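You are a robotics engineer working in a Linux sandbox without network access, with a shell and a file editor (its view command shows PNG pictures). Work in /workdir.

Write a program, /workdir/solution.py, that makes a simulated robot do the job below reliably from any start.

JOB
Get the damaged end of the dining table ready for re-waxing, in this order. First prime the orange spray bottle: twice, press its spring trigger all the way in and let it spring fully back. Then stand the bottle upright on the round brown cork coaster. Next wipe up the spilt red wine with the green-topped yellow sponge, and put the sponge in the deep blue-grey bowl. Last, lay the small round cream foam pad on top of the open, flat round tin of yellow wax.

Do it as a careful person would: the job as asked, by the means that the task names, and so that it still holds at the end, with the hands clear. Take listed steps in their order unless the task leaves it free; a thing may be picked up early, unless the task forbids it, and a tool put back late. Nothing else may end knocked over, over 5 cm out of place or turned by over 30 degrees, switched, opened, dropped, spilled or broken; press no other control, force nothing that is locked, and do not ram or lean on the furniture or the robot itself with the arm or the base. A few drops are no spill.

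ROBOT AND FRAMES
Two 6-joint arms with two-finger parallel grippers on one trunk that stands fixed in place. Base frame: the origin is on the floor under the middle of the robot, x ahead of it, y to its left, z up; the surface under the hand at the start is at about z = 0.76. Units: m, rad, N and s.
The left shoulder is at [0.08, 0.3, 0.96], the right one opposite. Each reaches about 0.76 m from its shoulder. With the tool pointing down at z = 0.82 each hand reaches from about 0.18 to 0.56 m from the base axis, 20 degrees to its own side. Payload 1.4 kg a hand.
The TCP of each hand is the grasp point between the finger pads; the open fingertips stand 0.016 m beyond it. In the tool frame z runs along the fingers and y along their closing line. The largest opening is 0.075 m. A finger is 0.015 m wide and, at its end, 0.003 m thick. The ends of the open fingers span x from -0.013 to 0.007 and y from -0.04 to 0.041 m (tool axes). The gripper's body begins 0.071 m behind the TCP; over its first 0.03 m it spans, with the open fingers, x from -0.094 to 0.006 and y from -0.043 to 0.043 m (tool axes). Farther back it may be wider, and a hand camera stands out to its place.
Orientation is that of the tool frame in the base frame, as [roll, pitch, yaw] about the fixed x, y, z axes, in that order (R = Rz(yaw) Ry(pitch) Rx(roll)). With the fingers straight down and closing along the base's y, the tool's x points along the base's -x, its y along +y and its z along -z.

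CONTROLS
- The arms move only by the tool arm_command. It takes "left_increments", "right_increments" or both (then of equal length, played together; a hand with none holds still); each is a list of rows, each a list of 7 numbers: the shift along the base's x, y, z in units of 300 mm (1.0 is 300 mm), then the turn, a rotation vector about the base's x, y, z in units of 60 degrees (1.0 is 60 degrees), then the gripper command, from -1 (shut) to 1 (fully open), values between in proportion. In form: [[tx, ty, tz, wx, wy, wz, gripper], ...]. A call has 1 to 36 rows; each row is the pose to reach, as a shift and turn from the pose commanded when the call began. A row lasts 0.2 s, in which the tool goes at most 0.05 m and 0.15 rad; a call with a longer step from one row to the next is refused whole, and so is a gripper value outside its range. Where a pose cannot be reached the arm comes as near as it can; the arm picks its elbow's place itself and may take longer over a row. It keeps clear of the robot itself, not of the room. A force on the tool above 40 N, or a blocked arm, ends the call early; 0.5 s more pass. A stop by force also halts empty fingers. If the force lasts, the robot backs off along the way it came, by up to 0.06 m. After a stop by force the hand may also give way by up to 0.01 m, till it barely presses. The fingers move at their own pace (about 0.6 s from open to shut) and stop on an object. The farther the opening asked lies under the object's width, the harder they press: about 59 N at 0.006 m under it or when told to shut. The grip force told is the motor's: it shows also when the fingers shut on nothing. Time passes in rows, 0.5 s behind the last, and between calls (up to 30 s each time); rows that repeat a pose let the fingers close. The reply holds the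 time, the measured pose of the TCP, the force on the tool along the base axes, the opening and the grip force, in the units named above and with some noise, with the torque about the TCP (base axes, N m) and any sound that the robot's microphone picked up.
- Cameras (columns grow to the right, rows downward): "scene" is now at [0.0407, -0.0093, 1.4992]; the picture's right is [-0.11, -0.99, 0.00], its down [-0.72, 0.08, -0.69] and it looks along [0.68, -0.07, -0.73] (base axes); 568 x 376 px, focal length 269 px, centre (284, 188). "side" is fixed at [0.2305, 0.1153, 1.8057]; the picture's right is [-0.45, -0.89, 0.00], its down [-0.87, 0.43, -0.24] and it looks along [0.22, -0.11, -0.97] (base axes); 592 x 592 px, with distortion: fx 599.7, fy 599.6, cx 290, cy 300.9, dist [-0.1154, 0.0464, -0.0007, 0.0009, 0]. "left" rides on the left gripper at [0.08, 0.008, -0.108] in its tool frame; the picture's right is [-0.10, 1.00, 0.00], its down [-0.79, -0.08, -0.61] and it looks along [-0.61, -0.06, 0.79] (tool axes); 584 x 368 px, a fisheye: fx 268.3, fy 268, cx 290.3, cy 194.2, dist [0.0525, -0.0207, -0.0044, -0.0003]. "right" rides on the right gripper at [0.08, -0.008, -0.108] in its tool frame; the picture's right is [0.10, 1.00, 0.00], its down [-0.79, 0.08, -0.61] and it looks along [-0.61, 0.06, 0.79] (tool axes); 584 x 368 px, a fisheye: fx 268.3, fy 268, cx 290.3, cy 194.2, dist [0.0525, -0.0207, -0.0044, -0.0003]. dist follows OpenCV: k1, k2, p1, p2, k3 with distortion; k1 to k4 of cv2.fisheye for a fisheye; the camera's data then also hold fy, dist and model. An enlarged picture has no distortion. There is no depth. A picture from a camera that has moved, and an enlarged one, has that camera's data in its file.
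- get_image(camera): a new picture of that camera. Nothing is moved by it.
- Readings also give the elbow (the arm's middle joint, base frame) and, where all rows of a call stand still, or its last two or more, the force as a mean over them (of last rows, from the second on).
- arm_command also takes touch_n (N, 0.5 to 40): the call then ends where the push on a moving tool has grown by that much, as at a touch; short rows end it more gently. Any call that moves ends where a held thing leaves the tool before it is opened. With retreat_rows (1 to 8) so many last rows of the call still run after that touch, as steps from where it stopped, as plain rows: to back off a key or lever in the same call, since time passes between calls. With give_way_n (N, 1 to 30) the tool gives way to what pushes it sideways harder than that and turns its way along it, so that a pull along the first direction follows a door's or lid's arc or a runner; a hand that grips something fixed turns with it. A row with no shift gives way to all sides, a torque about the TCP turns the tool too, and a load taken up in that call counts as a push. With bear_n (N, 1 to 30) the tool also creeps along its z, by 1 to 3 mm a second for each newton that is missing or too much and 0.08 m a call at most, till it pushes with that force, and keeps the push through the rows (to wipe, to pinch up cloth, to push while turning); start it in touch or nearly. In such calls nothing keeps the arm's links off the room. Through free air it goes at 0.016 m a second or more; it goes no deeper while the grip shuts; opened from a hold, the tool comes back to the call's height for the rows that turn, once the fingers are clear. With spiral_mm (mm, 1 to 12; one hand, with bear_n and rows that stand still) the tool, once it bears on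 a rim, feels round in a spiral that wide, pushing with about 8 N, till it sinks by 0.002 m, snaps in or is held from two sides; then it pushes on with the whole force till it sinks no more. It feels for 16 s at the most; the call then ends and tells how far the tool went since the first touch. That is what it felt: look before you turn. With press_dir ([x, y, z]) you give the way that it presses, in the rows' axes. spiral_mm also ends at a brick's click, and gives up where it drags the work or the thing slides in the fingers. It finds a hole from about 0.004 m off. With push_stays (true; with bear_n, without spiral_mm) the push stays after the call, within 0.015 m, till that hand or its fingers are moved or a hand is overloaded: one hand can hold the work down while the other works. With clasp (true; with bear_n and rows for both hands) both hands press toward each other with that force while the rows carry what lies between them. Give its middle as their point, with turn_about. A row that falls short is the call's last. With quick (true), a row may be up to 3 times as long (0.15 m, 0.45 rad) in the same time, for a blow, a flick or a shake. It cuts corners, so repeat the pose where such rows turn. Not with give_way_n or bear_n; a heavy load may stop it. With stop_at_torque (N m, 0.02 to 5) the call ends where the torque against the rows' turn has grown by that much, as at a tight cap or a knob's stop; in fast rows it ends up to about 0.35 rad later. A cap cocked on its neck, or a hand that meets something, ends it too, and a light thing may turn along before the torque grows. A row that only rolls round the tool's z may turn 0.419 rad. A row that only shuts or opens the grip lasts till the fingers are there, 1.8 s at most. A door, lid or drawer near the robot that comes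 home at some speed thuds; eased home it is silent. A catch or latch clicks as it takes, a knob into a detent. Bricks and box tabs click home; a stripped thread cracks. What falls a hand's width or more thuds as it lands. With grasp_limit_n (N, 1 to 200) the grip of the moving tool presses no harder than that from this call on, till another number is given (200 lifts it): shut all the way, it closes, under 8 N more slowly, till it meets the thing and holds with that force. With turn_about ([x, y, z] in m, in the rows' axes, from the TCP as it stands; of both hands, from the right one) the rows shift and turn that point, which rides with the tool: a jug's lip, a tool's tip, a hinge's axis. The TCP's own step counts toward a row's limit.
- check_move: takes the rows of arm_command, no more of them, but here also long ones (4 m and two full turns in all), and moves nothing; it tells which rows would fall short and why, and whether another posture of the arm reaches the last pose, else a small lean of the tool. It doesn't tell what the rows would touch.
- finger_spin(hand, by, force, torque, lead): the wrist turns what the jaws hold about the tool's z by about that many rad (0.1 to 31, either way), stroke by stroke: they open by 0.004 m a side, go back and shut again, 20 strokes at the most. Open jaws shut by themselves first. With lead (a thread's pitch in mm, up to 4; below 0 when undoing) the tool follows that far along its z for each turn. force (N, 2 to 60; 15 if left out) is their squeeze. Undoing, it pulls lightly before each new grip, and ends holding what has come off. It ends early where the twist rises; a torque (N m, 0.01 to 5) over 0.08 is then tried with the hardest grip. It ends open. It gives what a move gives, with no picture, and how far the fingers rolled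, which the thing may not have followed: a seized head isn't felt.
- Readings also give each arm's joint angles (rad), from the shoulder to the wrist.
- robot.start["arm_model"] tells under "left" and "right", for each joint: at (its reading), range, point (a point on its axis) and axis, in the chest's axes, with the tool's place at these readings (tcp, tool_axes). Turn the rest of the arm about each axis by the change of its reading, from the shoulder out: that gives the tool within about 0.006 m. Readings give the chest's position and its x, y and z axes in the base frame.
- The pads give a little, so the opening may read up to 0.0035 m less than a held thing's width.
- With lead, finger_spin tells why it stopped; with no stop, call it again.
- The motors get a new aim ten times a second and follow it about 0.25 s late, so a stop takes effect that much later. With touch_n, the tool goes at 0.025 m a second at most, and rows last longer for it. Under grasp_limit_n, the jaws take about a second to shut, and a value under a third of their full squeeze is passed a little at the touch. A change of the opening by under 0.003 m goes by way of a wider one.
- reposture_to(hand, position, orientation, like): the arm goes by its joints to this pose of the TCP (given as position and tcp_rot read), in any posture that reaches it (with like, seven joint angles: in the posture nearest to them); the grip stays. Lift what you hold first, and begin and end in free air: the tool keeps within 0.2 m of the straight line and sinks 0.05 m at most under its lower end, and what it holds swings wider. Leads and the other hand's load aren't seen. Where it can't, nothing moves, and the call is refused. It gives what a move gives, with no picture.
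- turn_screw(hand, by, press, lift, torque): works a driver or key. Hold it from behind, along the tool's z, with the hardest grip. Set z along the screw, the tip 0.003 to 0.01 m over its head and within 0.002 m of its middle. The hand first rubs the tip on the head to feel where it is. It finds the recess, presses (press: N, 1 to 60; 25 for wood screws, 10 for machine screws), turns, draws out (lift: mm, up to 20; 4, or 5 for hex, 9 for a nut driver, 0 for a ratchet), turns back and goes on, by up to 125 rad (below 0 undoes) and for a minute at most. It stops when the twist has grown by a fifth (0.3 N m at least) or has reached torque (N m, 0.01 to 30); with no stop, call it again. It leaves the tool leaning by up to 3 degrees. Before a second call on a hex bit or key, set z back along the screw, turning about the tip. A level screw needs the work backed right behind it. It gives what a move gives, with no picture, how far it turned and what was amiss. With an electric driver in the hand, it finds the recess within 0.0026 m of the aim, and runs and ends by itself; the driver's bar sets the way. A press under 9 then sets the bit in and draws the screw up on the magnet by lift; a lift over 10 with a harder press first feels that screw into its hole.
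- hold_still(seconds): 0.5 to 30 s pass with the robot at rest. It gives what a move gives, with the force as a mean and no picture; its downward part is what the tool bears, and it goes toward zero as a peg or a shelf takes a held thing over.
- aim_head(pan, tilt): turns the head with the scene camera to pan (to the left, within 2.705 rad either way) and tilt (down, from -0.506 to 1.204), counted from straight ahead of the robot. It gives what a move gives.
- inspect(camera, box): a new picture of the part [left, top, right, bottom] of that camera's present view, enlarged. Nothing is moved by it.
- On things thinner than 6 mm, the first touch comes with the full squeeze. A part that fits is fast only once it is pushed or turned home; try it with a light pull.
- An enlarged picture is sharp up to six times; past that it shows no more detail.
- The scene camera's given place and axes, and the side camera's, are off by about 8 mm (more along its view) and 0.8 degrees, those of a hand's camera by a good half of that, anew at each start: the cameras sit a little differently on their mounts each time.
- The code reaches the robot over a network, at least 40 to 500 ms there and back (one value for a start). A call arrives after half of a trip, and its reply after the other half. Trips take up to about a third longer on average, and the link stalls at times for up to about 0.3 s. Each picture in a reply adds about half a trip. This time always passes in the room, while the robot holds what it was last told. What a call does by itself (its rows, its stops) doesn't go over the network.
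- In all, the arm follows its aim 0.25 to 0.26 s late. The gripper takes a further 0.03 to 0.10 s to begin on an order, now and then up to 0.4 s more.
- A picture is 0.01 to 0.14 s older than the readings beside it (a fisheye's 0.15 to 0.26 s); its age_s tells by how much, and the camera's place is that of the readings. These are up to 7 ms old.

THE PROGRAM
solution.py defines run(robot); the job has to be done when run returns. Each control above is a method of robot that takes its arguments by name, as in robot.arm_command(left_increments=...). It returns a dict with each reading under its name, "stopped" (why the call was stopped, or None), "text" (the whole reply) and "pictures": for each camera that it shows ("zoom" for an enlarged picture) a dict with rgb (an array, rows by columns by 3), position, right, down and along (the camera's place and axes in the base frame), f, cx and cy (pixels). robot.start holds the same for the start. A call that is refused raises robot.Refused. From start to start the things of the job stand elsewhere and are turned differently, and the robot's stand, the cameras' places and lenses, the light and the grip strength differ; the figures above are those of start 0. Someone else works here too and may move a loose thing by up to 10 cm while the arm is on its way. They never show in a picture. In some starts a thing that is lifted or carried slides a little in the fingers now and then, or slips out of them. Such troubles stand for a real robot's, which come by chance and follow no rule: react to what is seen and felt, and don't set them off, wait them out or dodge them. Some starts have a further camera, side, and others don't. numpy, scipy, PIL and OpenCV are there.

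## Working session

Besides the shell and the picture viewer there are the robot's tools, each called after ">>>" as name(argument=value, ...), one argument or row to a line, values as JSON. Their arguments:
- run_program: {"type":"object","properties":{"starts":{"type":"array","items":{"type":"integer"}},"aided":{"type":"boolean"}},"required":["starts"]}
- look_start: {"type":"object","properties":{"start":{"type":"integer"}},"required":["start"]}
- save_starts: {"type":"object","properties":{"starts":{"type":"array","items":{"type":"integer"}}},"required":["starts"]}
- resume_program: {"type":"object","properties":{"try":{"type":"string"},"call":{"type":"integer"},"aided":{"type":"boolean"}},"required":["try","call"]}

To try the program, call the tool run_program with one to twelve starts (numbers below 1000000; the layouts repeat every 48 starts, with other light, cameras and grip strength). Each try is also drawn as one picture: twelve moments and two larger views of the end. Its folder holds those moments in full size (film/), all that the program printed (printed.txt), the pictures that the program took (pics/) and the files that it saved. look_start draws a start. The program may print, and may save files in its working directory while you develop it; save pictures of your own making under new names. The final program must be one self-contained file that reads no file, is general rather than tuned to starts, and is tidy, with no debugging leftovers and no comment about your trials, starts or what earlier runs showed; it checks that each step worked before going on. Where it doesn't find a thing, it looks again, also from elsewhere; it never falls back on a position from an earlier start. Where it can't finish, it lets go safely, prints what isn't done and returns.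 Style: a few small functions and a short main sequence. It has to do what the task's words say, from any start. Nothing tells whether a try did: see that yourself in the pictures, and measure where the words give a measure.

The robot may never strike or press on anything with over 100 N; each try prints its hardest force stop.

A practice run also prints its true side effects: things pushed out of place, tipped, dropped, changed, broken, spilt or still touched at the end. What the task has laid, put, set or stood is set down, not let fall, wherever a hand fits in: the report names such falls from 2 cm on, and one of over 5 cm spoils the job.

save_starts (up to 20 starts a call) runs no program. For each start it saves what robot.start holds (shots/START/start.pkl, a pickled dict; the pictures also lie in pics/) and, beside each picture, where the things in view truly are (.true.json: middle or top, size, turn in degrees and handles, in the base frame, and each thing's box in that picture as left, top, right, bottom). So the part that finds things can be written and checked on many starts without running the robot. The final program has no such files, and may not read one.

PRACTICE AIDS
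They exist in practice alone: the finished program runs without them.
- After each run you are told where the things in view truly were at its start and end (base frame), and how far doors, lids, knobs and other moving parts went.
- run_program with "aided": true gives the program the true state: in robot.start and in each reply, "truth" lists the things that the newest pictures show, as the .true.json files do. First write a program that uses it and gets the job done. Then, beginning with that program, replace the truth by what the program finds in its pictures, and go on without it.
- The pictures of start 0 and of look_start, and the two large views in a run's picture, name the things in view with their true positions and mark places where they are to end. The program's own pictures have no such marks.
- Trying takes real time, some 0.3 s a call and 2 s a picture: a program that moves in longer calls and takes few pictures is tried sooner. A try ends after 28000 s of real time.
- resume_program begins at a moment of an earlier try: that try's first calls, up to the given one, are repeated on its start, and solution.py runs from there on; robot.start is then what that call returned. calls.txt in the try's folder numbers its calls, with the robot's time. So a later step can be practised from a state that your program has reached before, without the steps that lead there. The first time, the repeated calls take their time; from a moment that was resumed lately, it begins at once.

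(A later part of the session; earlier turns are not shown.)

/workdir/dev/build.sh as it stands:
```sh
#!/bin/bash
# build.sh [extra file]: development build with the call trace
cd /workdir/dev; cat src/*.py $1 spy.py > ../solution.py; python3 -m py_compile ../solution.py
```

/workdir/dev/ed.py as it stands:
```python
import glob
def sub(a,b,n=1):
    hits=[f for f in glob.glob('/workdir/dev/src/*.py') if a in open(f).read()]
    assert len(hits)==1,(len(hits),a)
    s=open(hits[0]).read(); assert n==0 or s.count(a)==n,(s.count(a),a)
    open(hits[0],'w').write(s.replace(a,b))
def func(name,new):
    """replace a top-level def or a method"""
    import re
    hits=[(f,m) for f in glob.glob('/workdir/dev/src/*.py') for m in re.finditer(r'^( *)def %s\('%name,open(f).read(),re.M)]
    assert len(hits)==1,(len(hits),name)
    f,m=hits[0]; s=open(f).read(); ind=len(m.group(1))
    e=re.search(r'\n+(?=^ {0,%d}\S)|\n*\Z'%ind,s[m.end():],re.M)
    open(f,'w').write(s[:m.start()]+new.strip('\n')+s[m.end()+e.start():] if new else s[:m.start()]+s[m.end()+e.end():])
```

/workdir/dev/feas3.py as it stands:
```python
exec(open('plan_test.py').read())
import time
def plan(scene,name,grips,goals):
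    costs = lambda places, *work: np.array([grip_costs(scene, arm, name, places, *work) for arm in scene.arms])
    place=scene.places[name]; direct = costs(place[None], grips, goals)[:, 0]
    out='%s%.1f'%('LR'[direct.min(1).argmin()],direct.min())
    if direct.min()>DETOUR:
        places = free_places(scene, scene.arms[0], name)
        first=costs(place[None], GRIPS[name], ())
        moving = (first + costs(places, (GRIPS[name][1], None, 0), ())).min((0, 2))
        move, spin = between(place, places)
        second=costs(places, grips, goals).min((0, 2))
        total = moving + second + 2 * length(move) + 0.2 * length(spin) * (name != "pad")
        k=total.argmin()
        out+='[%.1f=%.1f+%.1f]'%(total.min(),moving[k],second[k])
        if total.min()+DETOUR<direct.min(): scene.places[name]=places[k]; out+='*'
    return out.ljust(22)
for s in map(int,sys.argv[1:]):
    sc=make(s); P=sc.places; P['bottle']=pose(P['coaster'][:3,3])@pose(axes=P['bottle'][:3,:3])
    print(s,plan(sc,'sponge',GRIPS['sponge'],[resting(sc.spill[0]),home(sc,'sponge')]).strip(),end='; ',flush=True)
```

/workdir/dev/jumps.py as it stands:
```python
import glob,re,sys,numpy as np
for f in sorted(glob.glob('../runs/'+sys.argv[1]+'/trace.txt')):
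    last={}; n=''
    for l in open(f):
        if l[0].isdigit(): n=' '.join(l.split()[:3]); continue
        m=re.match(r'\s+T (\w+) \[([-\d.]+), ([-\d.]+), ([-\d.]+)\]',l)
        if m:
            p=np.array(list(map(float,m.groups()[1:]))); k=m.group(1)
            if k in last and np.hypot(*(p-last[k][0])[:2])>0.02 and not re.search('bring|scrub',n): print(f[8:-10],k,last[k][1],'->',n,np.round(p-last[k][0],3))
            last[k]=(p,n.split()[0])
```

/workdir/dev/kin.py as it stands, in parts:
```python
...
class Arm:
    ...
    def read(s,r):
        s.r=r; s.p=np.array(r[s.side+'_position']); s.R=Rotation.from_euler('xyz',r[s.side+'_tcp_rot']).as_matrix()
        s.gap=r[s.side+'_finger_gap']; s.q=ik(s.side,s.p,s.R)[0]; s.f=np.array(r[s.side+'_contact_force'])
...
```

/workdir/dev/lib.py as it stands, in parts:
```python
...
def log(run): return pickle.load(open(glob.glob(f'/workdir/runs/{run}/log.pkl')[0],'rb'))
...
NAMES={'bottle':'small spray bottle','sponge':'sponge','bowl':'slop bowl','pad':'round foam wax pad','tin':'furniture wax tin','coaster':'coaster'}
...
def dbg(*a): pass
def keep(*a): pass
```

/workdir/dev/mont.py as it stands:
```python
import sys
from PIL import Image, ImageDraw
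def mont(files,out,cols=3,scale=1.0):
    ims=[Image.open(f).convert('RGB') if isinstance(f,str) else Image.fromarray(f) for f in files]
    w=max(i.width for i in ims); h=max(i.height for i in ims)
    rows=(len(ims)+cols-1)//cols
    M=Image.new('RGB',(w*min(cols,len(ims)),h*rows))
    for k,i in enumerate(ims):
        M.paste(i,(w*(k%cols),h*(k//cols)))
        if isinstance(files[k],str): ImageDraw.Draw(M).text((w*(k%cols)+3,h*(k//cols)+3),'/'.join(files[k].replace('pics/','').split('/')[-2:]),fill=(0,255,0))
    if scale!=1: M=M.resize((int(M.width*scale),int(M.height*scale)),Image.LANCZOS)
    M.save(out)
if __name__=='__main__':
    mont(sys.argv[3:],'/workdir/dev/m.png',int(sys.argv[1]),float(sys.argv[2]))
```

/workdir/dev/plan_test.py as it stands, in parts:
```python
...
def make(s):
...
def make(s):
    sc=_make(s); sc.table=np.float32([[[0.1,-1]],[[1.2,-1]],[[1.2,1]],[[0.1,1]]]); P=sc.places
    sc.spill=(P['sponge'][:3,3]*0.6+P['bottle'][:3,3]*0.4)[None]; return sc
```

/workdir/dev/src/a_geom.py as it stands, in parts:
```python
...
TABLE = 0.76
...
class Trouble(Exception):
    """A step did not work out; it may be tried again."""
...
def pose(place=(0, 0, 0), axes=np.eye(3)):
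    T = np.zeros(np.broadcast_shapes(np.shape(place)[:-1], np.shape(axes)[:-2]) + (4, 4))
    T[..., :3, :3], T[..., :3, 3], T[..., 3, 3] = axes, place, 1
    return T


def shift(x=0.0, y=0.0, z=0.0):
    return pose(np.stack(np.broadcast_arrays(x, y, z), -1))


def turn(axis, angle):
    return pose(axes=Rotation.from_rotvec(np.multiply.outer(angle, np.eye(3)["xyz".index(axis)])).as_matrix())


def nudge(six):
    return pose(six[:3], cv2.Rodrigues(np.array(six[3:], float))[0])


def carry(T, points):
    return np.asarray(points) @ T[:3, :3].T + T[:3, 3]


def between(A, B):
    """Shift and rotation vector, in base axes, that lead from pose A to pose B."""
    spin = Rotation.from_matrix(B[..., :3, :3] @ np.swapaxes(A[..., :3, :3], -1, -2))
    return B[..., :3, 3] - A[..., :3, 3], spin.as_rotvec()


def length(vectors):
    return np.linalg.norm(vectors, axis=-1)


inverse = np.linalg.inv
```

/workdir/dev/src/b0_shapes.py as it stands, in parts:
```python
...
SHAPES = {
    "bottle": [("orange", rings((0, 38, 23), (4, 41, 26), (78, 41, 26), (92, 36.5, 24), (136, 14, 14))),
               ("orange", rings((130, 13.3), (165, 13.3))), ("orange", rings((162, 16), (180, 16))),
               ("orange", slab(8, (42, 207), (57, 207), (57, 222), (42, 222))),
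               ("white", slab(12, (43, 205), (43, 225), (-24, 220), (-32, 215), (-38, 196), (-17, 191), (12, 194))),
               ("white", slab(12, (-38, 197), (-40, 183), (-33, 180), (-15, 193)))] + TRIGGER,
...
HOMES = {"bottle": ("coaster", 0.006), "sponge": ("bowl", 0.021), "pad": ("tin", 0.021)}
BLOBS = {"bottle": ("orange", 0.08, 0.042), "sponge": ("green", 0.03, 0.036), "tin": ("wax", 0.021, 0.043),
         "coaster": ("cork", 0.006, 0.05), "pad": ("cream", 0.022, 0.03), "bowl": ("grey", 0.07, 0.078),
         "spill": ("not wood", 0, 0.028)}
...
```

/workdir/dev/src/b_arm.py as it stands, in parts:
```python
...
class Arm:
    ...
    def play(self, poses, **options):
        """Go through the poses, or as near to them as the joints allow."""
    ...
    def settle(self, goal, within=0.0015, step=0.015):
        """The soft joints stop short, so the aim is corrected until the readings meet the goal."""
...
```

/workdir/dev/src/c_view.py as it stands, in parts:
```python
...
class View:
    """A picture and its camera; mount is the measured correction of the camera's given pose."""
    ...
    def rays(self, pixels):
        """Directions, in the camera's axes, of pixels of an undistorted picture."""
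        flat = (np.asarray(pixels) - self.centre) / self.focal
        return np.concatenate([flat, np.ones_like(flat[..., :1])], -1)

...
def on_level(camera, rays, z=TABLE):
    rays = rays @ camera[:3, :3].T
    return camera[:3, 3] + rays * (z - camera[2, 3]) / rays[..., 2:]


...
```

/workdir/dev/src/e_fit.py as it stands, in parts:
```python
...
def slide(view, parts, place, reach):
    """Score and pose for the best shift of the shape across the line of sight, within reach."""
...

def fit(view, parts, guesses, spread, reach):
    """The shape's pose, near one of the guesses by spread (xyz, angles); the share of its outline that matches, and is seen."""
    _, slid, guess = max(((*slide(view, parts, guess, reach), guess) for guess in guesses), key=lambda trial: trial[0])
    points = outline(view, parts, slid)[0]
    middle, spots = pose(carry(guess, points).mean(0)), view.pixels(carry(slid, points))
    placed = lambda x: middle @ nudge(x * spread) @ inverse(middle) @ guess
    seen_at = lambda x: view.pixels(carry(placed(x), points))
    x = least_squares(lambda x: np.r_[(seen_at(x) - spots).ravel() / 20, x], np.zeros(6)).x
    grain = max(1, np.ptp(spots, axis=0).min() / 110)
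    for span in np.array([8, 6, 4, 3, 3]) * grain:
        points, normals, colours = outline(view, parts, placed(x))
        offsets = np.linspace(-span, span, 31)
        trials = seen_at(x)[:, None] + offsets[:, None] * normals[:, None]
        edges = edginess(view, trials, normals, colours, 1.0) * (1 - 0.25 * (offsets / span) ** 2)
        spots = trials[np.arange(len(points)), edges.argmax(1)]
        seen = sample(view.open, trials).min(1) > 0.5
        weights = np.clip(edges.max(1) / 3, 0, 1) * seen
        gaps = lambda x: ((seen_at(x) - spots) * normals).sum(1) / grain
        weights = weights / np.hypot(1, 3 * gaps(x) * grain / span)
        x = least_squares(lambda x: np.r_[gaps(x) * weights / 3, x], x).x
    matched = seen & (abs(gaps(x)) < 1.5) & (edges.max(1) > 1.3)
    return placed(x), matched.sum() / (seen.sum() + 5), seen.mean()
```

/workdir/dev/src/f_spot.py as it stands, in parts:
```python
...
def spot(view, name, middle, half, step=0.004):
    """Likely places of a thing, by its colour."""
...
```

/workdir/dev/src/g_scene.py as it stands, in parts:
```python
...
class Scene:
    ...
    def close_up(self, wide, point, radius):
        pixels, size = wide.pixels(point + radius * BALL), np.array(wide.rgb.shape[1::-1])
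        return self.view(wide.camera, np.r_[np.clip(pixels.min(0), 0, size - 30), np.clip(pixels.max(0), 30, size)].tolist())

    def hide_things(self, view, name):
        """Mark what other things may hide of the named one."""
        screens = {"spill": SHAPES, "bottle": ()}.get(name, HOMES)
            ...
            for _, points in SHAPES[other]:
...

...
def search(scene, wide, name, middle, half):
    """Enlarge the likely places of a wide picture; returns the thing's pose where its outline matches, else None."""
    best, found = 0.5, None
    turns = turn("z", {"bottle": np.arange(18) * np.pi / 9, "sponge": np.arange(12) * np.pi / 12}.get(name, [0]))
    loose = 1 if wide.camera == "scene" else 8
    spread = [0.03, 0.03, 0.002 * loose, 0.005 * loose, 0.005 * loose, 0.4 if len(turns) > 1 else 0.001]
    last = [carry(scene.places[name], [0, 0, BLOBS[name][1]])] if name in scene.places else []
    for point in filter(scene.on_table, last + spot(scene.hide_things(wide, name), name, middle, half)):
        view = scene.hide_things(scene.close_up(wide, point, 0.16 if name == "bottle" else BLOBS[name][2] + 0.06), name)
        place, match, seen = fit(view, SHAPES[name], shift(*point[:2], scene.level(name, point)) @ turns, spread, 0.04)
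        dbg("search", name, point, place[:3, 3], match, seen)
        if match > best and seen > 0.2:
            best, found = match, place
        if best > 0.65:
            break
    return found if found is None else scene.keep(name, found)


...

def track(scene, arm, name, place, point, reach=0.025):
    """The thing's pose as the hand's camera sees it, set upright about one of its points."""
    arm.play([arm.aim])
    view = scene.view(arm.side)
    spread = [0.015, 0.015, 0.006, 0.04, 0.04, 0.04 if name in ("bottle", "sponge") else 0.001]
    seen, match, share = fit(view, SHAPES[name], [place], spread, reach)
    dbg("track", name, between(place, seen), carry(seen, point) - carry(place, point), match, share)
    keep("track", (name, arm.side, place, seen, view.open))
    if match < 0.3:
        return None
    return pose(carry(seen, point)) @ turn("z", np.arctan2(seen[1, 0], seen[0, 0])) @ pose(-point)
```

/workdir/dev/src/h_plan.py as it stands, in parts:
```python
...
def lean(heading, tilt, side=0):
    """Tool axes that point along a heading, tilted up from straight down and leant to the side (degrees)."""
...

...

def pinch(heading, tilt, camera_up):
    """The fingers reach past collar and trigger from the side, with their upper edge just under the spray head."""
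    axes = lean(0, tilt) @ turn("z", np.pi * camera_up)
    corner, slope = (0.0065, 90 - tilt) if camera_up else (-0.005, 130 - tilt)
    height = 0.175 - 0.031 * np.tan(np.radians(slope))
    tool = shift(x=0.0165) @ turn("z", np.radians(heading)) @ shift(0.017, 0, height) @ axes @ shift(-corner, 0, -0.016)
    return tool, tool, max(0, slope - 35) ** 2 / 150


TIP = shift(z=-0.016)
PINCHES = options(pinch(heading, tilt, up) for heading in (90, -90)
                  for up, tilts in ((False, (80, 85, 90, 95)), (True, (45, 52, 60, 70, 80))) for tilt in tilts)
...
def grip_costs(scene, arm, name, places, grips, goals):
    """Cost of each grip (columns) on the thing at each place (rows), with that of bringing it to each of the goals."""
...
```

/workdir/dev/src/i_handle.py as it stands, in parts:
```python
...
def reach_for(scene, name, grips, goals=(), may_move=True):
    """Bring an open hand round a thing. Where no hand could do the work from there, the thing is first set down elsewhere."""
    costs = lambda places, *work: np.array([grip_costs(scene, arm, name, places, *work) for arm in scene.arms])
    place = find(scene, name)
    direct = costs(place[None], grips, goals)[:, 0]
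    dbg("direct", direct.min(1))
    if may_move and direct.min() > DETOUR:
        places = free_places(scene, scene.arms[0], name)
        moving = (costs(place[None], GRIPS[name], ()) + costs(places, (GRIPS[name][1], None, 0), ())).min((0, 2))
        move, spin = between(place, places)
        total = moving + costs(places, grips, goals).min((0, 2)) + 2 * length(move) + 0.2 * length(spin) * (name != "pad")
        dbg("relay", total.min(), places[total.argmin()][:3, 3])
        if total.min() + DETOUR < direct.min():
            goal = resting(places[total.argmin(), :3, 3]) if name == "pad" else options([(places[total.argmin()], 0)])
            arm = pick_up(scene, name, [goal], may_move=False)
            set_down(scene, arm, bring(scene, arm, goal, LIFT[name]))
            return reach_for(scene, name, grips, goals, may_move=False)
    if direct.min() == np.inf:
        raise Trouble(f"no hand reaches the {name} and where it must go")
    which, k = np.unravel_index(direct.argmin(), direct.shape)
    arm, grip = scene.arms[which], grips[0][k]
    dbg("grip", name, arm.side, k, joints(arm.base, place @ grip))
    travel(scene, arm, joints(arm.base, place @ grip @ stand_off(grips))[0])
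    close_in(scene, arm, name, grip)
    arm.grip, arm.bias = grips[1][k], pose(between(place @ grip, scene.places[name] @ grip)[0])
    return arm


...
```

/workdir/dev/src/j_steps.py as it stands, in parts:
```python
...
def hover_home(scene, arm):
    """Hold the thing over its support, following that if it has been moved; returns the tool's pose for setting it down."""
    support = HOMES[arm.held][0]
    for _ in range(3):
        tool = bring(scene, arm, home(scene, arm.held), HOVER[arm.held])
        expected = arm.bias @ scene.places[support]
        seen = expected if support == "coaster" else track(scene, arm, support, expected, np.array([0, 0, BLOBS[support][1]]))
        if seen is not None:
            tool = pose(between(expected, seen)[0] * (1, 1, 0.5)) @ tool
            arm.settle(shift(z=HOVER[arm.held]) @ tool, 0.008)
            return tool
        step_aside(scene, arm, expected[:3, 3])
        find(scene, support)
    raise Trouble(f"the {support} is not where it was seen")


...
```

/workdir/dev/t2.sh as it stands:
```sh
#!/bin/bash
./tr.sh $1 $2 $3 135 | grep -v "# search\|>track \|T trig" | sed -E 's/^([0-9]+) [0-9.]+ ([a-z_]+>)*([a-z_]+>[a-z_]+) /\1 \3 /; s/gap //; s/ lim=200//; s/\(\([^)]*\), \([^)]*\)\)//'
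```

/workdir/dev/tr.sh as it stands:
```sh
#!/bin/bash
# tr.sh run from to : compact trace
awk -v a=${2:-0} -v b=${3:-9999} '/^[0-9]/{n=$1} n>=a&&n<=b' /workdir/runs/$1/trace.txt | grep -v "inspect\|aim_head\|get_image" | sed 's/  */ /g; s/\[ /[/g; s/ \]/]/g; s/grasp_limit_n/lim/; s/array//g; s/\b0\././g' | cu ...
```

View /workdir/dev/m.png

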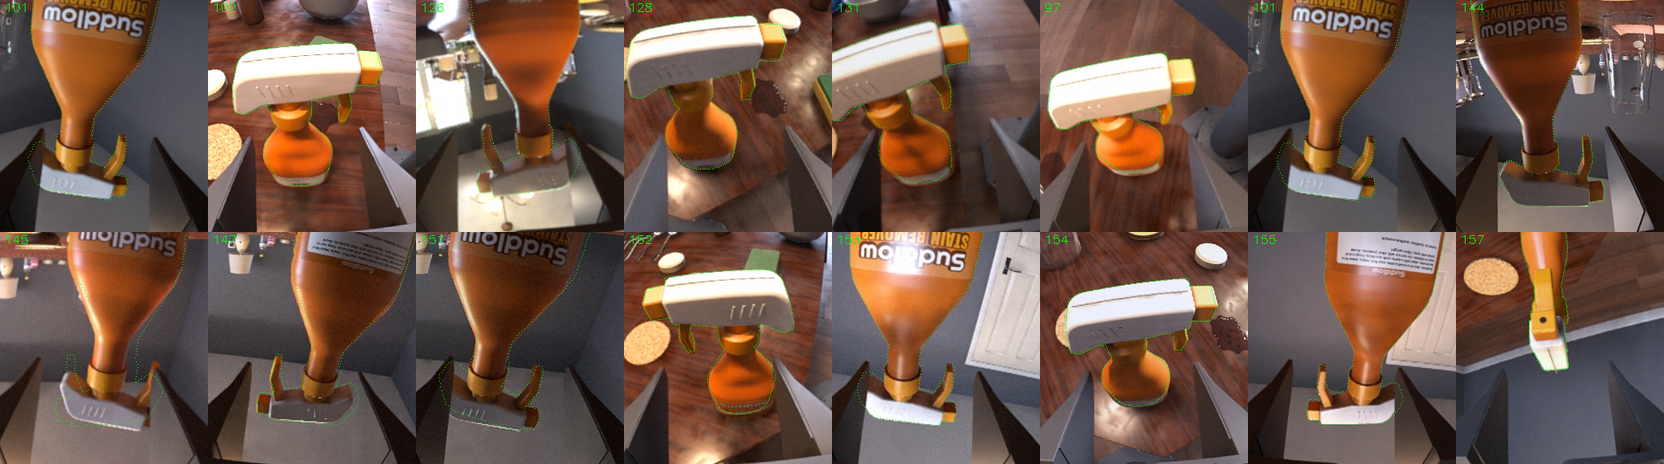

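```bash
cd /workdir/dev; grep "# search bottle" ../runs/016_start145/trace.txt | cut -c19- | head -8; echo; grep -h "# search bottle" ../runs/01[36]*/trace.txt | awk '{printf "%.2f ",$(NF-1)}'; cat > t.py <<'EOF'
exec(open('lib.py').read())
L=log('016_start145'); M=[r for t,r in L if t=='mounts'][0]
r=[r for t,r in L if t=='inspect' and r['n']>=42][0]; v=View(r['pictures']['zoom'],M[0]); c=on_level(v.pose,v.rays(np.array(v.rgb.shape[1::-1])/2),TABLE+0.08); print(c)
G=shift(*c[:2],TABLE)@turn('z',np.arange(18)*np.pi/9)
print(np.array([slide(v,SHAPES['bottle'],g,0.04)[0] for g in G]).round(2))
print(np.array([fit(v,SHAPES['bottle'],[g],[.03,.03,.002,.005,.005,.4],0.04)[1] for g in G]).round(2))
for t,r in L:
    if t=='track': print(np.degrees(np.arctan2(r[2][1,0],r[2][0,0])).round(),end=' ')
EOF
python3 t.py; ./t2.sh 016_start145 43 47 | cut -c1-120
```

```text
 [ 0.397 -0.021  0.84 ] [ 0.399 -0.021  0.761] 0.731 1.0
 [ 0.4   -0.021  0.841] [ 0.402 -0.022  0.76 ] 0.547 1.0
 [ 0.4  -0.02  0.84] [ 0.401 -0.022  0.76 ] 0.549 1.0
 [0.747 0.153 0.84 ] [0.708 0.127 0.76 ] 0.084 1.0
 [ 0.401 -0.022  0.84 ] [ 0.401 -0.022  0.76 ] 0.563 1.0
 [ 0.4  -0.02  0.84] [ 0.401 -0.022  0.76 ] 0.538 1.0
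 [0.75  0.127 0.84 ] [0.707 0.126 0.76 ] 0.056 1.0
 [ 0.401 -0.022  0.84 ] [ 0.401 -0.022  0.76 ] 0.57 1.0

0.83 0.76 0.77 0.75 0.77 0.75 0.76 0.76 0.81 0.76 0.73 0.61 0.61 0.63 0.59 0.65 0.69 0.72 0.71 0.69 0.68 0.69 0.74 0.40 0.18 0.18 0.56 0.19 0.68 0.67 0.77 0.73 0.69 0.77 0.74 0.68 0.71 0.70 0.73 0.65 0.67 0.72 0.44 0.44 0.17 0.11 0.10 0.70 0.47 0.42 0.18 0.18 0.06 0.08 0.72 0.42 0.43 0.17 0.14 0.12 0.72 0.79 0.75 0.82 0.77 0.75 0.74 0.73 0.76 0.75 0.73 0.76 0.68 0.58 0.60 0.56 0.42 0.57 0.59 0.18 0.42 0.63 0.41 0.40 0.37 0.25 0.41 0.43 0.42 0.48 0.48 0.74 0.40 0.40 0.61 0.63 0.41 0.62 0.40 0.42 0.61 0.40 0.23 0.06 0.40 0.61 0.40 0.24 0.39 0.62 0.37 0.24 0.07 0.44 0.62 0.37 0.24 0.05 0.41 0.57 0.43 0.24 0.15 0.16 0.73 0.55 0.55 0.08 0.56 0.54 0.06 0.57 0.56 0.09 0.57 0.55 0.08 0.09 0.56 0.67 0.74 0.75 0.77 0.78 0.79 0.63 0.62 0.87 0.83 0.85 0.83 0.85 0.84 0.73 0.75 0.70 0.73 0.66 0.77 0.64 0.65 0.68 0.67 0.56 0.49 0.51 0.58 0.49 0.69 0.70 0.69 0.71 0.83 0.83 0.65 0.65 0.47 0.43 0.52 0.50 0.12 0.64 0.45 0.64 0.60 0.62 0.65 0.61 0.62 0.61 0.61 0.61 0.62 0.60 0.60 0.52 0.61 0.71 0.73 0.69 0.65 [ 0.4   -0.018  0.84 ]
[1.69 1.55 1.38 1.19 1.3  1.31 1.58 2.25 2.27 1.74 1.7  1.29 1.29 1.32 1.23 1.38 2.29 1.94]
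[0.23 0.25 0.2  0.21 0.25 0.24 0.29 0.65 0.73 0.31 0.29 0.25 0.21 0.24 0.23 0.27 0.56 0.32]
-36.0 -36.0 -37.0 -37.0 152.0 152.0  # direct [inf 1.061]
 # grip bottle right 1 [[.487 .422 2.588 -1.346 -.452 -.04]]
 # travel 6 3.973 -.021 .036
44 reach_for>travel R n34 d[62.6 211.9 -496.1] p[.374 -.089 .908] F[-.5 -1. 4.3] .0748/.1 
45 settle>line R n3 d[10.9 16.6 -3.4] p[.383 -.073 .905] F[-1.7 -1.4 2.6] .0748/.1 
 # track bottle  [.005 .001 -.002] .184 .635
 # TROUBLE the bottle is no longer where it was seen
```

```bash
cd /workdir/dev; cat > e1.py <<'EOF'
from ed import *
sub('''def fit(view, parts, guesses, spread, reach):
    """The shape's pose, near one of the guesses by spread (xyz, angles); the share of its outline that matches, and is seen."""
    _, slid, guess = max(((*slide(view, parts, guess, reach), guess) for guess in guesses), key=lambda trial: trial[0])
''','''def refine(view, parts, slid, guess, spread):
    """Draw the outline onto the edges near it, keeping the pose near the guess by spread (xyz, angles)."""
''')
s=open('src/e_fit.py').read().rstrip('\n')
open('src/e_fit.py','w').write(s+'''


def fit(view, parts, guesses, spread, reach):
    """The shape's pose near one of the guesses, the share of its seen outline that matches, and the share that is seen."""
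    trials = sorted(((*slide(view, parts, guess, reach), guess) for guess in guesses), key=lambda trial: -trial[0])
    return max((refine(view, parts, slid, guess, spread) for _, slid, guess in trials[:3]), key=lambda result: result[1])
''')
sub('np.arange(18) * np.pi / 9, "sponge"','np.arange(24) * np.pi / 12, "sponge"')
func('track','''
def track(scene, arm, name, place, point, reach=0.025):
    """The thing's pose as the hand's camera sees it, or None. The hand may be rolled, as seen about one of the thing's points."""
    arm.play([arm.aim])
    view, about = scene.view(arm.side), pose(carry(place, point))
    rolls = (0, -4, 4, -8, 8) if name == "bottle" else (0,)
    guesses = [about @ nudge([0, 0, 0, *roll * reach * view.pose[:3, 2]]) @ inverse(about) @ place for roll in rolls]
    spread = [0.015, 0.015, 0.006, 0.05, 0.05, 0.05 if name in ("bottle", "sponge") else 0.001]
    seen, match, share = fit(view, SHAPES[name], guesses, spread, reach)
    dbg("track", name, carry(seen, point) - carry(place, point), np.degrees(between(place, seen)[1]).round(), match, share)
    keep("track", (name, arm.side, place, seen, view.open))
    return seen if match > 0.27 else None


def upright(place, point):
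    return pose(carry(place, point)) @ turn("z", np.arctan2(place[1, 0], place[0, 0])) @ pose(-point)
''')
func('close_in','''
def close_in(scene, arm, name, grip, square):
    """Take the open fingers round the thing, guided by the hand's camera; with square, also level with it as it is seen."""
    place = scene.places[name]
    for distance, within, reach in ((0.05, 0.006, 0.025), (0.035, 0.002, 0.01)):
        arm.settle(place @ grip @ shift(z=-distance), within)
        seen = track(scene, arm, name, place, grip[:3, 3], reach)
        if seen is None:
            raise Trouble(f"the {name} is no longer where it was seen")
        scene.places[name] = upright(seen, grip[:3, 3])
        place = seen if square else scene.places[name]
    arm.settle(place @ grip, 0.002, 0.008)
''')
sub('close_in(scene, arm, name, grip)\n','close_in(scene, arm, name, grip, grips is PINCHES)\n')
sub('''        seen = expected if support == "coaster" else track(scene, arm, support, expected, np.array([0, 0, BLOBS[support][1]]))''',
'''        seen = expected if support == "coaster" else track(scene, arm, support, expected, top)''')
sub('''pose(between(expected, seen)[0] * (1, 1, 0.5))''','''pose((carry(seen, top) - carry(expected, top)) * (1, 1, 0.5))''')
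sub('''    support = HOMES[arm.held][0]
''','''    support = HOMES[arm.held][0]
    top = np.array([0, 0, BLOBS[support][1]])
''')
func('pinch','''
def pinch(heading, tilt, camera_up):
    """The fingers reach past collar and trigger from the side: one under the spray head's tail, the other a little higher."""
    axes = lean(0, tilt) @ turn("z", np.pi * camera_up)
    corner, slope = (0.0065, 90 - tilt) if camera_up else (-0.005, 130 - tilt)
    middle = shift(0.0165, 0, 0.18 - 0.012 * np.tan(np.radians(slope))) @ turn("y", -0.09) @ turn("z", np.radians(heading))
    tool = middle @ shift(0.019, 0, -0.019 * np.tan(np.radians(slope))) @ axes @ shift(-corner, 0, -0.016)
    return tool, tool, max(0, slope - 35) ** 2 / 150
''')
EOF
python3 e1.py; cat > scores.py <<'EOF'
exec(open('lib.py').read())
import os,re,collections
S=collections.defaultdict(list)
for d in sorted(glob.glob('../runs/'+sys.argv[1])):
    run=os.path.basename(d); L={r['n']:r for t,r in log(run) if t=='inspect'}; best={}
    for l in open(d+'/trace.txt'):
        if l[0].isdigit(): n=int(l.split()[0])
        m=re.match(r'\s+# search (\w+) \[(.*?)\] \[(.*?)\] (\S+) (\S+)',l)
        if m:
            k=m[1]; p=np.array(m[3].split(),float); T=[t.get('centre',t.get('top')) for t in L[n]['truth'] if t['name']==NAMES[k]]
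            ok=bool(T) and length(p[:2]-T[0][:2])<0.015; S[k,ok].append((float(m[4]),run[2:3]+'_'+run[9:],n))
for k in SHAPES:
    g=sorted(S[k,True]); b=sorted(S[k,False])[::-1]
    print(k,len(g),'good',np.percentile([x[0] for x in g],[10,50]).round(2),*['%.2f@%s:%d'%x for x in g[:3]],'| bad',len(b),*['%.2f@%s:%d'%x for x in b[:3]])
EOF
python3 scores.py '01[236]*';  sed -i '/^for s in/,$d' feas3.py; cat >> feas3.py <<'EOF'
for s in range(48):
    sc=make(s); C=np.array([grip_costs(sc,a,'bottle',sc.places['bottle'][None],PINCHES,())[0] for a in sc.arms]); print(s,'%.1f/%d'%(C.min(),C.argmin()%9),end='; ',flush=True)
EOF
python3 feas3.py
```

```text
bottle 229 good [0.19 0.63] 0.11@2_30:148 0.11@2_30:184 0.12@2_30:111 | bad 261 0.34@2_30:256 0.27@2_32:96 0.27@2_30:189
sponge 78 good [0.44 0.93] 0.39@3_97:231 0.39@3_97:232 0.39@6_157:192 | bad 40 0.37@2_1:197 0.37@2_1:172 0.37@2_1:222
tin 61 good [0.81 0.93] 0.69@3_131:240 0.74@6_153:34 0.76@6_153:210 | bad 7 0.47@6_151:33 0.29@3_131:243 0.27@3_131:242
coaster 77 good [0.84 0.93] 0.71@6_153:115 0.74@6_157:246 0.77@6_144:126 | bad 13 0.83@6_157:35 0.75@6_157:137 0.36@2_32:38
pad 90 good [0.73 0.84] 0.69@2_5:205 0.69@2_40:201 0.69@2_5:36 | bad 11 0.47@2_32:41 0.38@2_32:40 0.34@6_151:36
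bowl 44 good [0.76 0.86] 0.69@3_128:36 0.71@3_97:35 0.74@2_30:36 | bad 11 0.37@6_154:115 0.37@6_154:37 0.24@6_154:35
0 1.3/1; 1 1.0/1; 2 inf/0; 3 inf/0; 4 inf/0; 5 0.1/3; 6 0.0/6; 7 0.4/2; 8 0.0/6; 9 0.0/3; 10 0.1/5; 11 0.0/3; 12 0.1/3; 13 inf/0; 14 0.0/3; 15 0.1/5; 16 0.2/2; 17 0.0/3; 18 0.0/3; 19 0.3/2; 20 0.2/2; 21 0.2/2; 22 0.1/5; 23 0.5/5; 24 inf/0; 25 inf/0; 26 1.2/1; 27 0.2/2; 28 0.9/1; 29 inf/0; 30 1.9/0; 31 0.2/2; 32 0.1/5; 33 0.5/2; 34 0.3/2; 35 0.1/3; 36 0.4/5; 37 0.5/2; 38 3.3/1; 39 0.0/6; 40 inf/0; 41 inf/0; 42 0.0/3; 43 3.7/1; 44 inf/0; 45 inf/0; 46 0.1/3; 47 1.1/1; 
```

```bash
cd /workdir/dev; cat > e1.py <<'EOF'
from ed import *
func('search','''
def search(scene, wide, name, middle, half):
    """Enlarge the likely places of a wide picture; returns the thing's pose where its outline matches, else None."""
    headings = {"bottle": 24, "sponge": 12}.get(name, 1)
    turns, best, found = turn("z", np.arange(headings) * np.pi / 12), 0.52 if headings == 1 else 0.42, None
    last = [carry(scene.places[name], [0, 0, BLOBS[name][1]])] if name in scene.places else []
    for point in filter(scene.on_table, last + spot(scene.hide_things(wide, name), name, middle, half)):
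        view = scene.hide_things(scene.close_up(wide, point, 0.16 if name == "bottle" else BLOBS[name][2] + 0.06), name)
        level = scene.level(name, point)
        rise, slant = (0.015, 0.08) if wide.camera != "scene" or (name == "sponge" and level > TABLE) else (0.002, 0.005)
        spread = [0.03, 0.03, rise, slant, slant, 0.001 if headings == 1 else 0.4]
        place, match, seen = fit(view, SHAPES[name], shift(*point[:2], level) @ turns, spread, 0.04)
        dbg("search", name, point, place[:3, 3], match, seen)
        if match > best and seen > 0.2:
            best, found = match, upright(place, np.zeros(3))
        if best > 0.65:
            break
    return found if found is None else scene.keep(name, found)
''')
EOF
python3 e1.py; ./build.sh; python3 jumps.py '01[36]*' | grep -v "settle\|>line\|set_down"
```

```text
(no output)
```

>>> run_program(
  starts=[144,145,147,151,156,158,159,160],
  aided=true,
)

```text
start 144: the program ran to its end; ended at 401 s after 242 calls; force stops 0; side effects: none; picture: runs/017_start144/film.png
truly, at the start (base frame, m): small spray bottle trigger middle [0.501, 0.241, 0.94], turned to -0.0 degrees (shut 0.0, open 20.0); small spray bottle middle [0.49, 0.212, 0.872], turned -111.0 degrees; coaster top [0.619, 0.26, 0.766], turned -125.0 degrees; sponge middle [0.458, -0.098, 0.776]; slop bowl middle [0.447, -0.268, 0.803], turned -91.0 degrees; round foam wax pad middle [0.706, -0.13, 0.772]; furniture wax tin middle [0.695, 0.097, 0.771], turned -106.0 degrees; wax tin lid middle [0.48, -0.42, 0.764], turned 180.0 degrees; pepper mill middle [0.645, -0.22, 0.85], turned -180.0 degrees; butter dish lid middle [0.665, -0.4, 0.796], turned -90.0 degrees; butter dish middle [0.665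, -0.4, 0.768], turned -90.0 degrees; salt shaker middle [0.705, -0.24, 0.804], turned -180.0 degrees; coaster middle [0.619, 0.26, 0.763], turned -125.0 degrees; remote off button middle [0.8, -0.358, 0.77], slid to -0.0 (shut 0.0, open 0.002); remote dim button middle [0.8, -0.381, 0.77], slid to -0.0 (shut 0.0, open 0.002); candle remote middle [0.8, -0.38, 0.764], turned -180.0 degrees
truly, at the end (base frame, m): small spray bottle middle [0.626, 0.261, 0.878], turned -166.0 degrees; coaster top [0.619, 0.26, 0.766], turned -125.0 degrees; sponge middle [0.447, -0.269, 0.796]; slop bowl middle [0.447, -0.268, 0.803], turned -91.0 degrees; round foam wax pad middle [0.693, 0.1, 0.792]; furniture wax tin middle [0.695, 0.097, 0.771], turned -106.0 degrees
truly, parts that move: small spray bottle trigger turns from 0 (shut) to 20 (open) degrees: -0 at the start, -0 to 20 on the way, -0 at the end; remote off button slides from 0 (shut) to 2 (open) mm: -0 at the start, -0 to -0 on the way, -0 at the end; remote dim button slides from 0 (shut) to 2 (open) mm: -0 at the start, -0 to -0 on the way, -0 at the end; remote on button slides from 0 (shut) to 2 (open) mm: -0 at the start, -0 to -0 on the way, -0 at the end
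The job is done.

start 145: the program ran to its end; ended at 788 s after 566 calls; force stops 0; side effects: wax pad doesn't lie flat; picture: runs/017_start145/film.png
truly, at the start (base frame, m): small spray bottle trigger middle [0.368, -0.003, 0.94], turned to -0.0 degrees (shut 0.0, open 20.0); small spray bottle middle [0.394, -0.018, 0.872], turned -30.0 degrees; coaster top [0.586, 0.108, 0.766], turned -110.0 degrees; sponge middle [0.623, -0.035, 0.776]; slop bowl middle [0.655, -0.277, 0.803], turned -37.0 degrees; round foam wax pad middle [0.688, 0.028, 0.772]; furniture wax tin middle [0.752, 0.141, 0.771], turned -143.0 degrees; water jug middle [0.672, 0.332, 0.865], turned 65.0 degrees; coaster middle [0.586, 0.108, 0.763], turned -110.0 degrees
truly, at the end (base frame, m): small spray bottle trigger middle [0.556, 0.134, 0.946], turned to -0.0 degrees (shut 0.0, open 20.0); small spray bottle middle [0.582, 0.118, 0.878], turned -32.0 degrees; coaster top [0.587, 0.108, 0.766], turned -110.0 degrees; sponge middle [0.646, -0.279, 0.797]; slop bowl middle [0.65, -0.28, 0.803], turned -31.0 degrees; round foam wax pad middle [0.702, 0.174, 0.786]; furniture wax tin middle [0.751, 0.14, 0.771], turned -143.0 degrees
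truly, parts that move: small spray bottle trigger turns from 0 (shut) to 20 (open) degrees: -0 at the start, -0 to 20 on the way, -0 at the end; remote off button slides from 0 (shut) to 2 (open) mm: -0 at the start, -0 to -0 on the way, -0 at the end
Trying to lay the pad on the tin: the pad cannot be brought to its place with this grip
Trying to lay the pad on the tin: the pad cannot be brought to its place with this grip
Trying to lay the pad on the tin: the pad cannot be brought to its place with this grip
Trying to lay the pad on the tin: the pad did not come to rest in the middle of the tin
Trying to lay the pad on the tin: the pad did not come to rest in the middle of the tin
Not done: lay the pad on the tin; leave the bottle standing on the coaster

start 147: the program ran to its end; ended at 449 s after 267 calls; force stops 0; side effects: none; picture: runs/017_start147/film.png
truly, at the start (base frame, m): small spray bottle trigger middle [0.425, 0.254, 0.94], turned to -0.0 degrees (shut 0.0, open 20.0); small spray bottle middle [0.425, 0.284, 0.872], turned 91.0 degrees; coaster top [0.629, 0.29, 0.766], turned -148.0 degrees; sponge middle [0.551, -0.011, 0.776]; slop bowl middle [0.448, -0.197, 0.803], turned 124.0 degrees; round foam wax pad middle [0.68, 0.027, 0.772]; furniture wax tin middle [0.758, 0.143, 0.771], turned 5.0 degrees; wax tin lid middle [0.48, -0.37, 0.764], turned 180.0 degrees; pepper mill middle [0.645, -0.17, 0.85], turned -180.0 degrees; butter dish lid middle [0.665, -0.35, 0.796], turned -90.0 degrees; butter dish middle [0.665, -0.35, 0.768], turned -90.0 degrees; salt shaker middle [0.705, -0.19, 0.804], turned -180.0 degrees; coaster middle [0.629, 0.29, 0.763], turned -148.0 degrees; candle remote middle [0.8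, -0.33, 0.764], turned -180.0 degrees; soup spoon middle [0.79, -0.09, 0.769], turned -88.0 degrees
truly, at the end (base frame, m): small spray bottle trigger middle [0.583, 0.296, 0.946], turned to -0.0 degrees (shut 0.0, open 20.0); small spray bottle middle [0.613, 0.302, 0.878], turned 13.0 degrees; coaster top [0.628, 0.289, 0.766], turned -148.0 degrees; sponge middle [0.447, -0.199, 0.796]; slop bowl middle [0.448, -0.197, 0.803], turned 124.0 degrees; round foam wax pad middle [0.743, 0.142, 0.792]; furniture wax tin middle [0.746, 0.141, 0.771], turned -5.0 degrees
truly, parts that move: small spray bottle trigger turns from 0 (shut) to 20 (open) degrees: -0 at the start, -0 to 20 on the way, -0 at the end
Trying to stand the bottle on the coaster: stopped in row 2 (left hand): the held thing left the tool; the commanded pose is now the measured one
The job is done.

start 151: the program ran to its end; ended at 359 s after 200 calls; force stops 0; side effects: none; picture: runs/017_start151/film.png
truly, at the start (base frame, m): small spray bottle trigger middle [0.426, 0.258, 0.94], turned to -0.0 degrees (shut 0.0, open 20.0); small spray bottle middle [0.43, 0.227, 0.872], turned -83.0 degrees; coaster top [0.672, 0.25, 0.766], turned -84.0 degrees; sponge middle [0.577, -0.042, 0.776]; slop bowl middle [0.422, -0.25, 0.803], turned 11.0 degrees; round foam wax pad middle [0.699, -0.093, 0.772]; furniture wax tin middle [0.694, 0.009, 0.771], turned -180.0 degrees; wax tin lid middle [0.48, -0.42, 0.764], turned 180.0 degrees; pepper mill middle [0.645, -0.22, 0.85], turned -180.0 degrees; butter dish lid middle [0.665, -0.4, 0.796], turned -90.0 degrees; butter dish middle [0.665, -0.4, 0.768], turned -90.0 degrees; salt shaker middle [0.705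, -0.24, 0.804], turned -180.0 degrees; coaster middle [0.672, 0.25, 0.763], turned -84.0 degrees; remote off button middle [0.8, -0.358, 0.77], slid to -0.0 (shut 0.0, open 0.002); remote dim button middle [0.8, -0.381, 0.77], slid to -0.0 (shut 0.0, open 0.002); candle remote middle [0.8, -0.38, 0.764], turned -180.0 degrees
truly, at the end (base frame, m): small spray bottle trigger middle [0.633, 0.272, 0.946], turned to -0.0 degrees (shut 0.0, open 20.0); small spray bottle middle [0.659, 0.256, 0.878], turned -30.0 degrees; coaster top [0.672, 0.25, 0.766], turned -84.0 degrees; sponge middle [0.425, -0.247, 0.796]; slop bowl middle [0.422, -0.25, 0.803], turned 11.0 degrees; round foam wax pad middle [0.692, 0.014, 0.792]; furniture wax tin middle [0.693, 0.009, 0.771], turned -179.0 degrees
truly, parts that move: small spray bottle trigger turns from 0 (shut) to 20 (open) degrees: -0 at the start, -0 to 20 on the way, -0 at the end; remote off button slides from 0 (shut) to 2 (open) mm: -0 at the start, -0 to -0 on the way, -0 at the end; remote dim button slides from 0 (shut) to 2 (open) mm: -0 at the start, -0 to -0 on the way, -0 at the end; remote on button slides from 0 (shut) to 2 (open) mm: -0 at the start, -0 to -0 on the way, -0 at the end
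The job is done.

start 156: the program ran to its end; ended at 370 s after 235 calls; force stops 0; side effects: none; picture: runs/017_start156/film.png
truly, at the start (base frame, m): small spray bottle trigger middle [0.515, 0.148, 0.94], turned to -0.0 degrees (shut 0.0, open 20.0); small spray bottle middle [0.498, 0.173, 0.872], turned 125.0 degrees; coaster top [0.674, 0.238, 0.766], turned 29.0 degrees; sponge middle [0.446, -0.12, 0.776]; slop bowl middle [0.491, -0.292, 0.803], turned -13.0 degrees; round foam wax pad middle [0.683, -0.085, 0.772]; furniture wax tin middle [0.638, 0.049, 0.771], turned -82.0 degrees; wax tin lid middle [0.48, -0.47, 0.764], turned 180.0 degrees; pepper mill middle [0.645, -0.27, 0.85], turned -180.0 degrees; coaster middle [0.674, 0.238, 0.763], turned 29.0 degrees; salt shaker middle [0.705, -0.29, 0.804], turned -180.0 degrees; butter dish lid middle [0.665, -0.45, 0.796], turned -90.0 degrees; butter dish middle [0.665, -0.45, 0.768], turned -90.0 degrees; soup spoon middle [0.79, -0.19, 0.769], turned -88.0 degrees; candle remote middle [0.8, -0.43, 0.764], turned -180.0 degrees
truly, at the end (base frame, m): small spray bottle trigger middle [0.711, 0.23, 0.946], turned to -0.0 degrees (shut 0.0, open 20.0); small spray bottle middle [0.681, 0.238, 0.878], turned 165.0 degrees; coaster top [0.674, 0.238, 0.766], turned 29.0 degrees; sponge middle [0.491, -0.292, 0.796]; slop bowl middle [0.491, -0.292, 0.803], turned -13.0 degrees; round foam wax pad middle [0.636, 0.047, 0.792]; furniture wax tin middle [0.639, 0.047, 0.771], turned -82.0 degrees
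truly, parts that move: small spray bottle trigger turns from 0 (shut) to 20 (open) degrees: -0 at the start, -0 to 20 on the way, -0 at the end; remote off button slides from 0 (shut) to 2 (open) mm: -0 at the start, -0 to -0 on the way, -0 at the end; remote dim button slides from 0 (shut) to 2 (open) mm: -0 at the start, -0 to -0 on the way, -0 at the end
Trying to stand the bottle on the coaster: the bottle is not held well
The job is done.

start 158: the program ran to its end; ended at 360 s after 209 calls; force stops 0; side effects: none; picture: runs/017_start158/film.png
truly, at the start (base frame, m): small spray bottle trigger middle [0.517, 0.143, 0.94], turned to -0.0 degrees (shut 0.0, open 20.0); small spray bottle middle [0.518, 0.174, 0.872], turned 89.0 degrees; coaster top [0.684, 0.27, 0.766], turned 7.0 degrees; sponge middle [0.477, -0.115, 0.776]; slop bowl middle [0.476, -0.269, 0.803], turned 94.0 degrees; round foam wax pad middle [0.672, -0.132, 0.772]; furniture wax tin middle [0.667, 0.024, 0.771], turned -87.0 degrees; wax tin lid middle [0.48, -0.42, 0.764], turned 180.0 degrees; pepper mill middle [0.645, -0.22, 0.85], turned -180.0 degrees; butter dish lid middle [0.665, -0.4, 0.796], turned -90.0 degrees; butter dish middle [0.665, -0.4, 0.768], turned -90.0 degrees; coaster middle [0.684, 0.27, 0.763], turned 7.0 degrees; salt shaker middle [0.705, -0.24, 0.804], turned -180.0 degrees; remote off button middle [0.8, -0.358, 0.77], slid to -0.0 (shut 0.0, open 0.002); remote dim button middle [0.8, -0.381, 0.77], slid to -0.0 (shut 0.0, open 0.002); candle remote middle [0.8, -0.38, 0.764], turned -180.0 degrees
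truly, at the end (base frame, m): small spray bottle trigger middle [0.716, 0.262, 0.946], turned to -0.0 degrees (shut 0.0, open 20.0); small spray bottle middle [0.686, 0.27, 0.878], turned 165.0 degrees; coaster top [0.684, 0.27, 0.766], turned 6.0 degrees; sponge middle [0.48, -0.269, 0.797]; slop bowl middle [0.476, -0.269, 0.803], turned 94.0 degrees; round foam wax pad middle [0.662, 0.021, 0.792]; furniture wax tin middle [0.667, 0.024, 0.771], turned -87.0 degrees
truly, parts that move: small spray bottle trigger turns from 0 (shut) to 20 (open) degrees: -0 at the start, -0 to 20 on the way, -0 at the end; remote off button slides from 0 (shut) to 2 (open) mm: -0 at the start, -0 to -0 on the way, -0 at the end; remote dim button slides from 0 (shut) to 2 (open) mm: -0 at the start, -0 to -0 on the way, -0 at the end; remote on button slides from 0 (shut) to 2 (open) mm: -0 at the start, -0 to -0 on the way, -0 at the end
The job is done.

start 159: the program ran to its end; ended at 417 s after 200 calls; force stops 0; side effects: none; picture: runs/017_start159/film.png
truly, at the start (base frame, m): small spray bottle trigger middle [0.396, 0.113, 0.94], turned to -0.0 degrees (shut 0.0, open 20.0); small spray bottle middle [0.366, 0.121, 0.872], turned 165.0 degrees; coaster top [0.543, 0.145, 0.766], turned -9.0 degrees; sponge middle [0.43, -0.13, 0.776]; slop bowl middle [0.34, -0.284, 0.803], turned 152.0 degrees; round foam wax pad middle [0.54, -0.147, 0.772]; furniture wax tin middle [0.586, -0.033, 0.771], turned 99.0 degrees; pepper mill middle [0.545, -0.27, 0.85], turned -180.0 degrees; wax tin lid middle [0.38, -0.47, 0.764], turned 180.0 degrees; salt shaker middle [0.605, -0.29, 0.804], turned -180.0 degrees; butter dish lid middle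 [0.565, -0.45, 0.796], turned -90.0 degrees; coaster middle [0.543, 0.145, 0.763], turned -9.0 degrees; butter dish middle [0.565, -0.45, 0.768], turned -90.0 degrees; soup spoon middle [0.69, -0.19, 0.769], turned -88.0 degrees; candle remote middle [0.7, -0.43, 0.764], turned -180.0 degrees; water jug middle [0.76, 0.21, 0.865], turned 20.0 degrees
truly, at the end (base frame, m): small spray bottle trigger middle [0.566, 0.118, 0.946], turned to -0.0 degrees (shut 0.0, open 20.0); small spray bottle middle [0.544, 0.14, 0.878], turned 137.0 degrees; coaster top [0.543, 0.145, 0.766], turned -9.0 degrees; sponge middle [0.34, -0.284, 0.796]; slop bowl middle [0.34, -0.284, 0.803], turned 152.0 degrees; round foam wax pad middle [0.584, -0.032, 0.792]; furniture wax tin middle [0.586, -0.033, 0.771], turned 99.0 degrees
truly, parts that move: small spray bottle trigger turns from 0 (shut) to 20 (open) degrees: -0 at the start, -0 to 20 on the way, -0 at the end
The job is done.

start 160: the program ran to its end; ended at 321 s after 198 calls; force stops 0; side effects: none; picture: runs/017_start160/film.png
truly, at the start (base frame, m): small spray bottle trigger middle [0.425, 0.182, 0.94], turned to -0.0 degrees (shut 0.0, open 20.0); small spray bottle middle [0.396, 0.192, 0.872], turned 160.0 degrees; coaster top [0.53, 0.248, 0.766], turned -87.0 degrees; sponge middle [0.478, 0.014, 0.776]; slop bowl middle [0.365, -0.212, 0.803], turned -173.0 degrees; round foam wax pad middle [0.542, -0.095, 0.772]; furniture wax tin middle [0.611, 0.075, 0.771], turned 154.0 degrees; wax tin lid middle [0.38, -0.42, 0.764], turned 180.0 degrees; pepper mill middle [0.545, -0.22, 0.85], turned -180.0 degrees; coaster middle [0.53, 0.248, 0.763], turned -87.0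 degrees; butter dish lid middle [0.565, -0.4, 0.796], turned -90.0 degrees; butter dish middle [0.565, -0.4, 0.768], turned -90.0 degrees; salt shaker middle [0.605, -0.24, 0.804], turned -180.0 degrees; remote off button middle [0.7, -0.358, 0.77], slid to -0.0 (shut 0.0, open 0.002); remote dim button middle [0.7, -0.381, 0.77], slid to -0.0 (shut 0.0, open 0.002); candle remote middle [0.7, -0.38, 0.764], turned -180.0 degrees
truly, at the end (base frame, m): small spray bottle middle [0.531, 0.245, 0.878], turned 167.0 degrees; coaster top [0.53, 0.248, 0.766], turned -87.0 degrees; sponge middle [0.371, -0.216, 0.797]; slop bowl middle [0.365, -0.212, 0.803], turned -173.0 degrees; round foam wax pad middle [0.609, 0.078, 0.792]; furniture wax tin middle [0.611, 0.075, 0.771], turned 154.0 degrees
truly, parts that move: small spray bottle trigger turns from 0 (shut) to 20 (open) degrees: -0 at the start, -0 to 20 on the way, -0 at the end; remote off button slides from 0 (shut) to 2 (open) mm: -0 at the start, -0 to -0 on the way, -0 at the end; remote dim button slides from 0 (shut) to 2 (open) mm: -0 at the start, -0 to -0 on the way, -0 at the end; remote on button slides from 0 (shut) to 2 (open) mm: -0 at the start, -0 to -0 on the way, -0 at the end
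The job is done.
```

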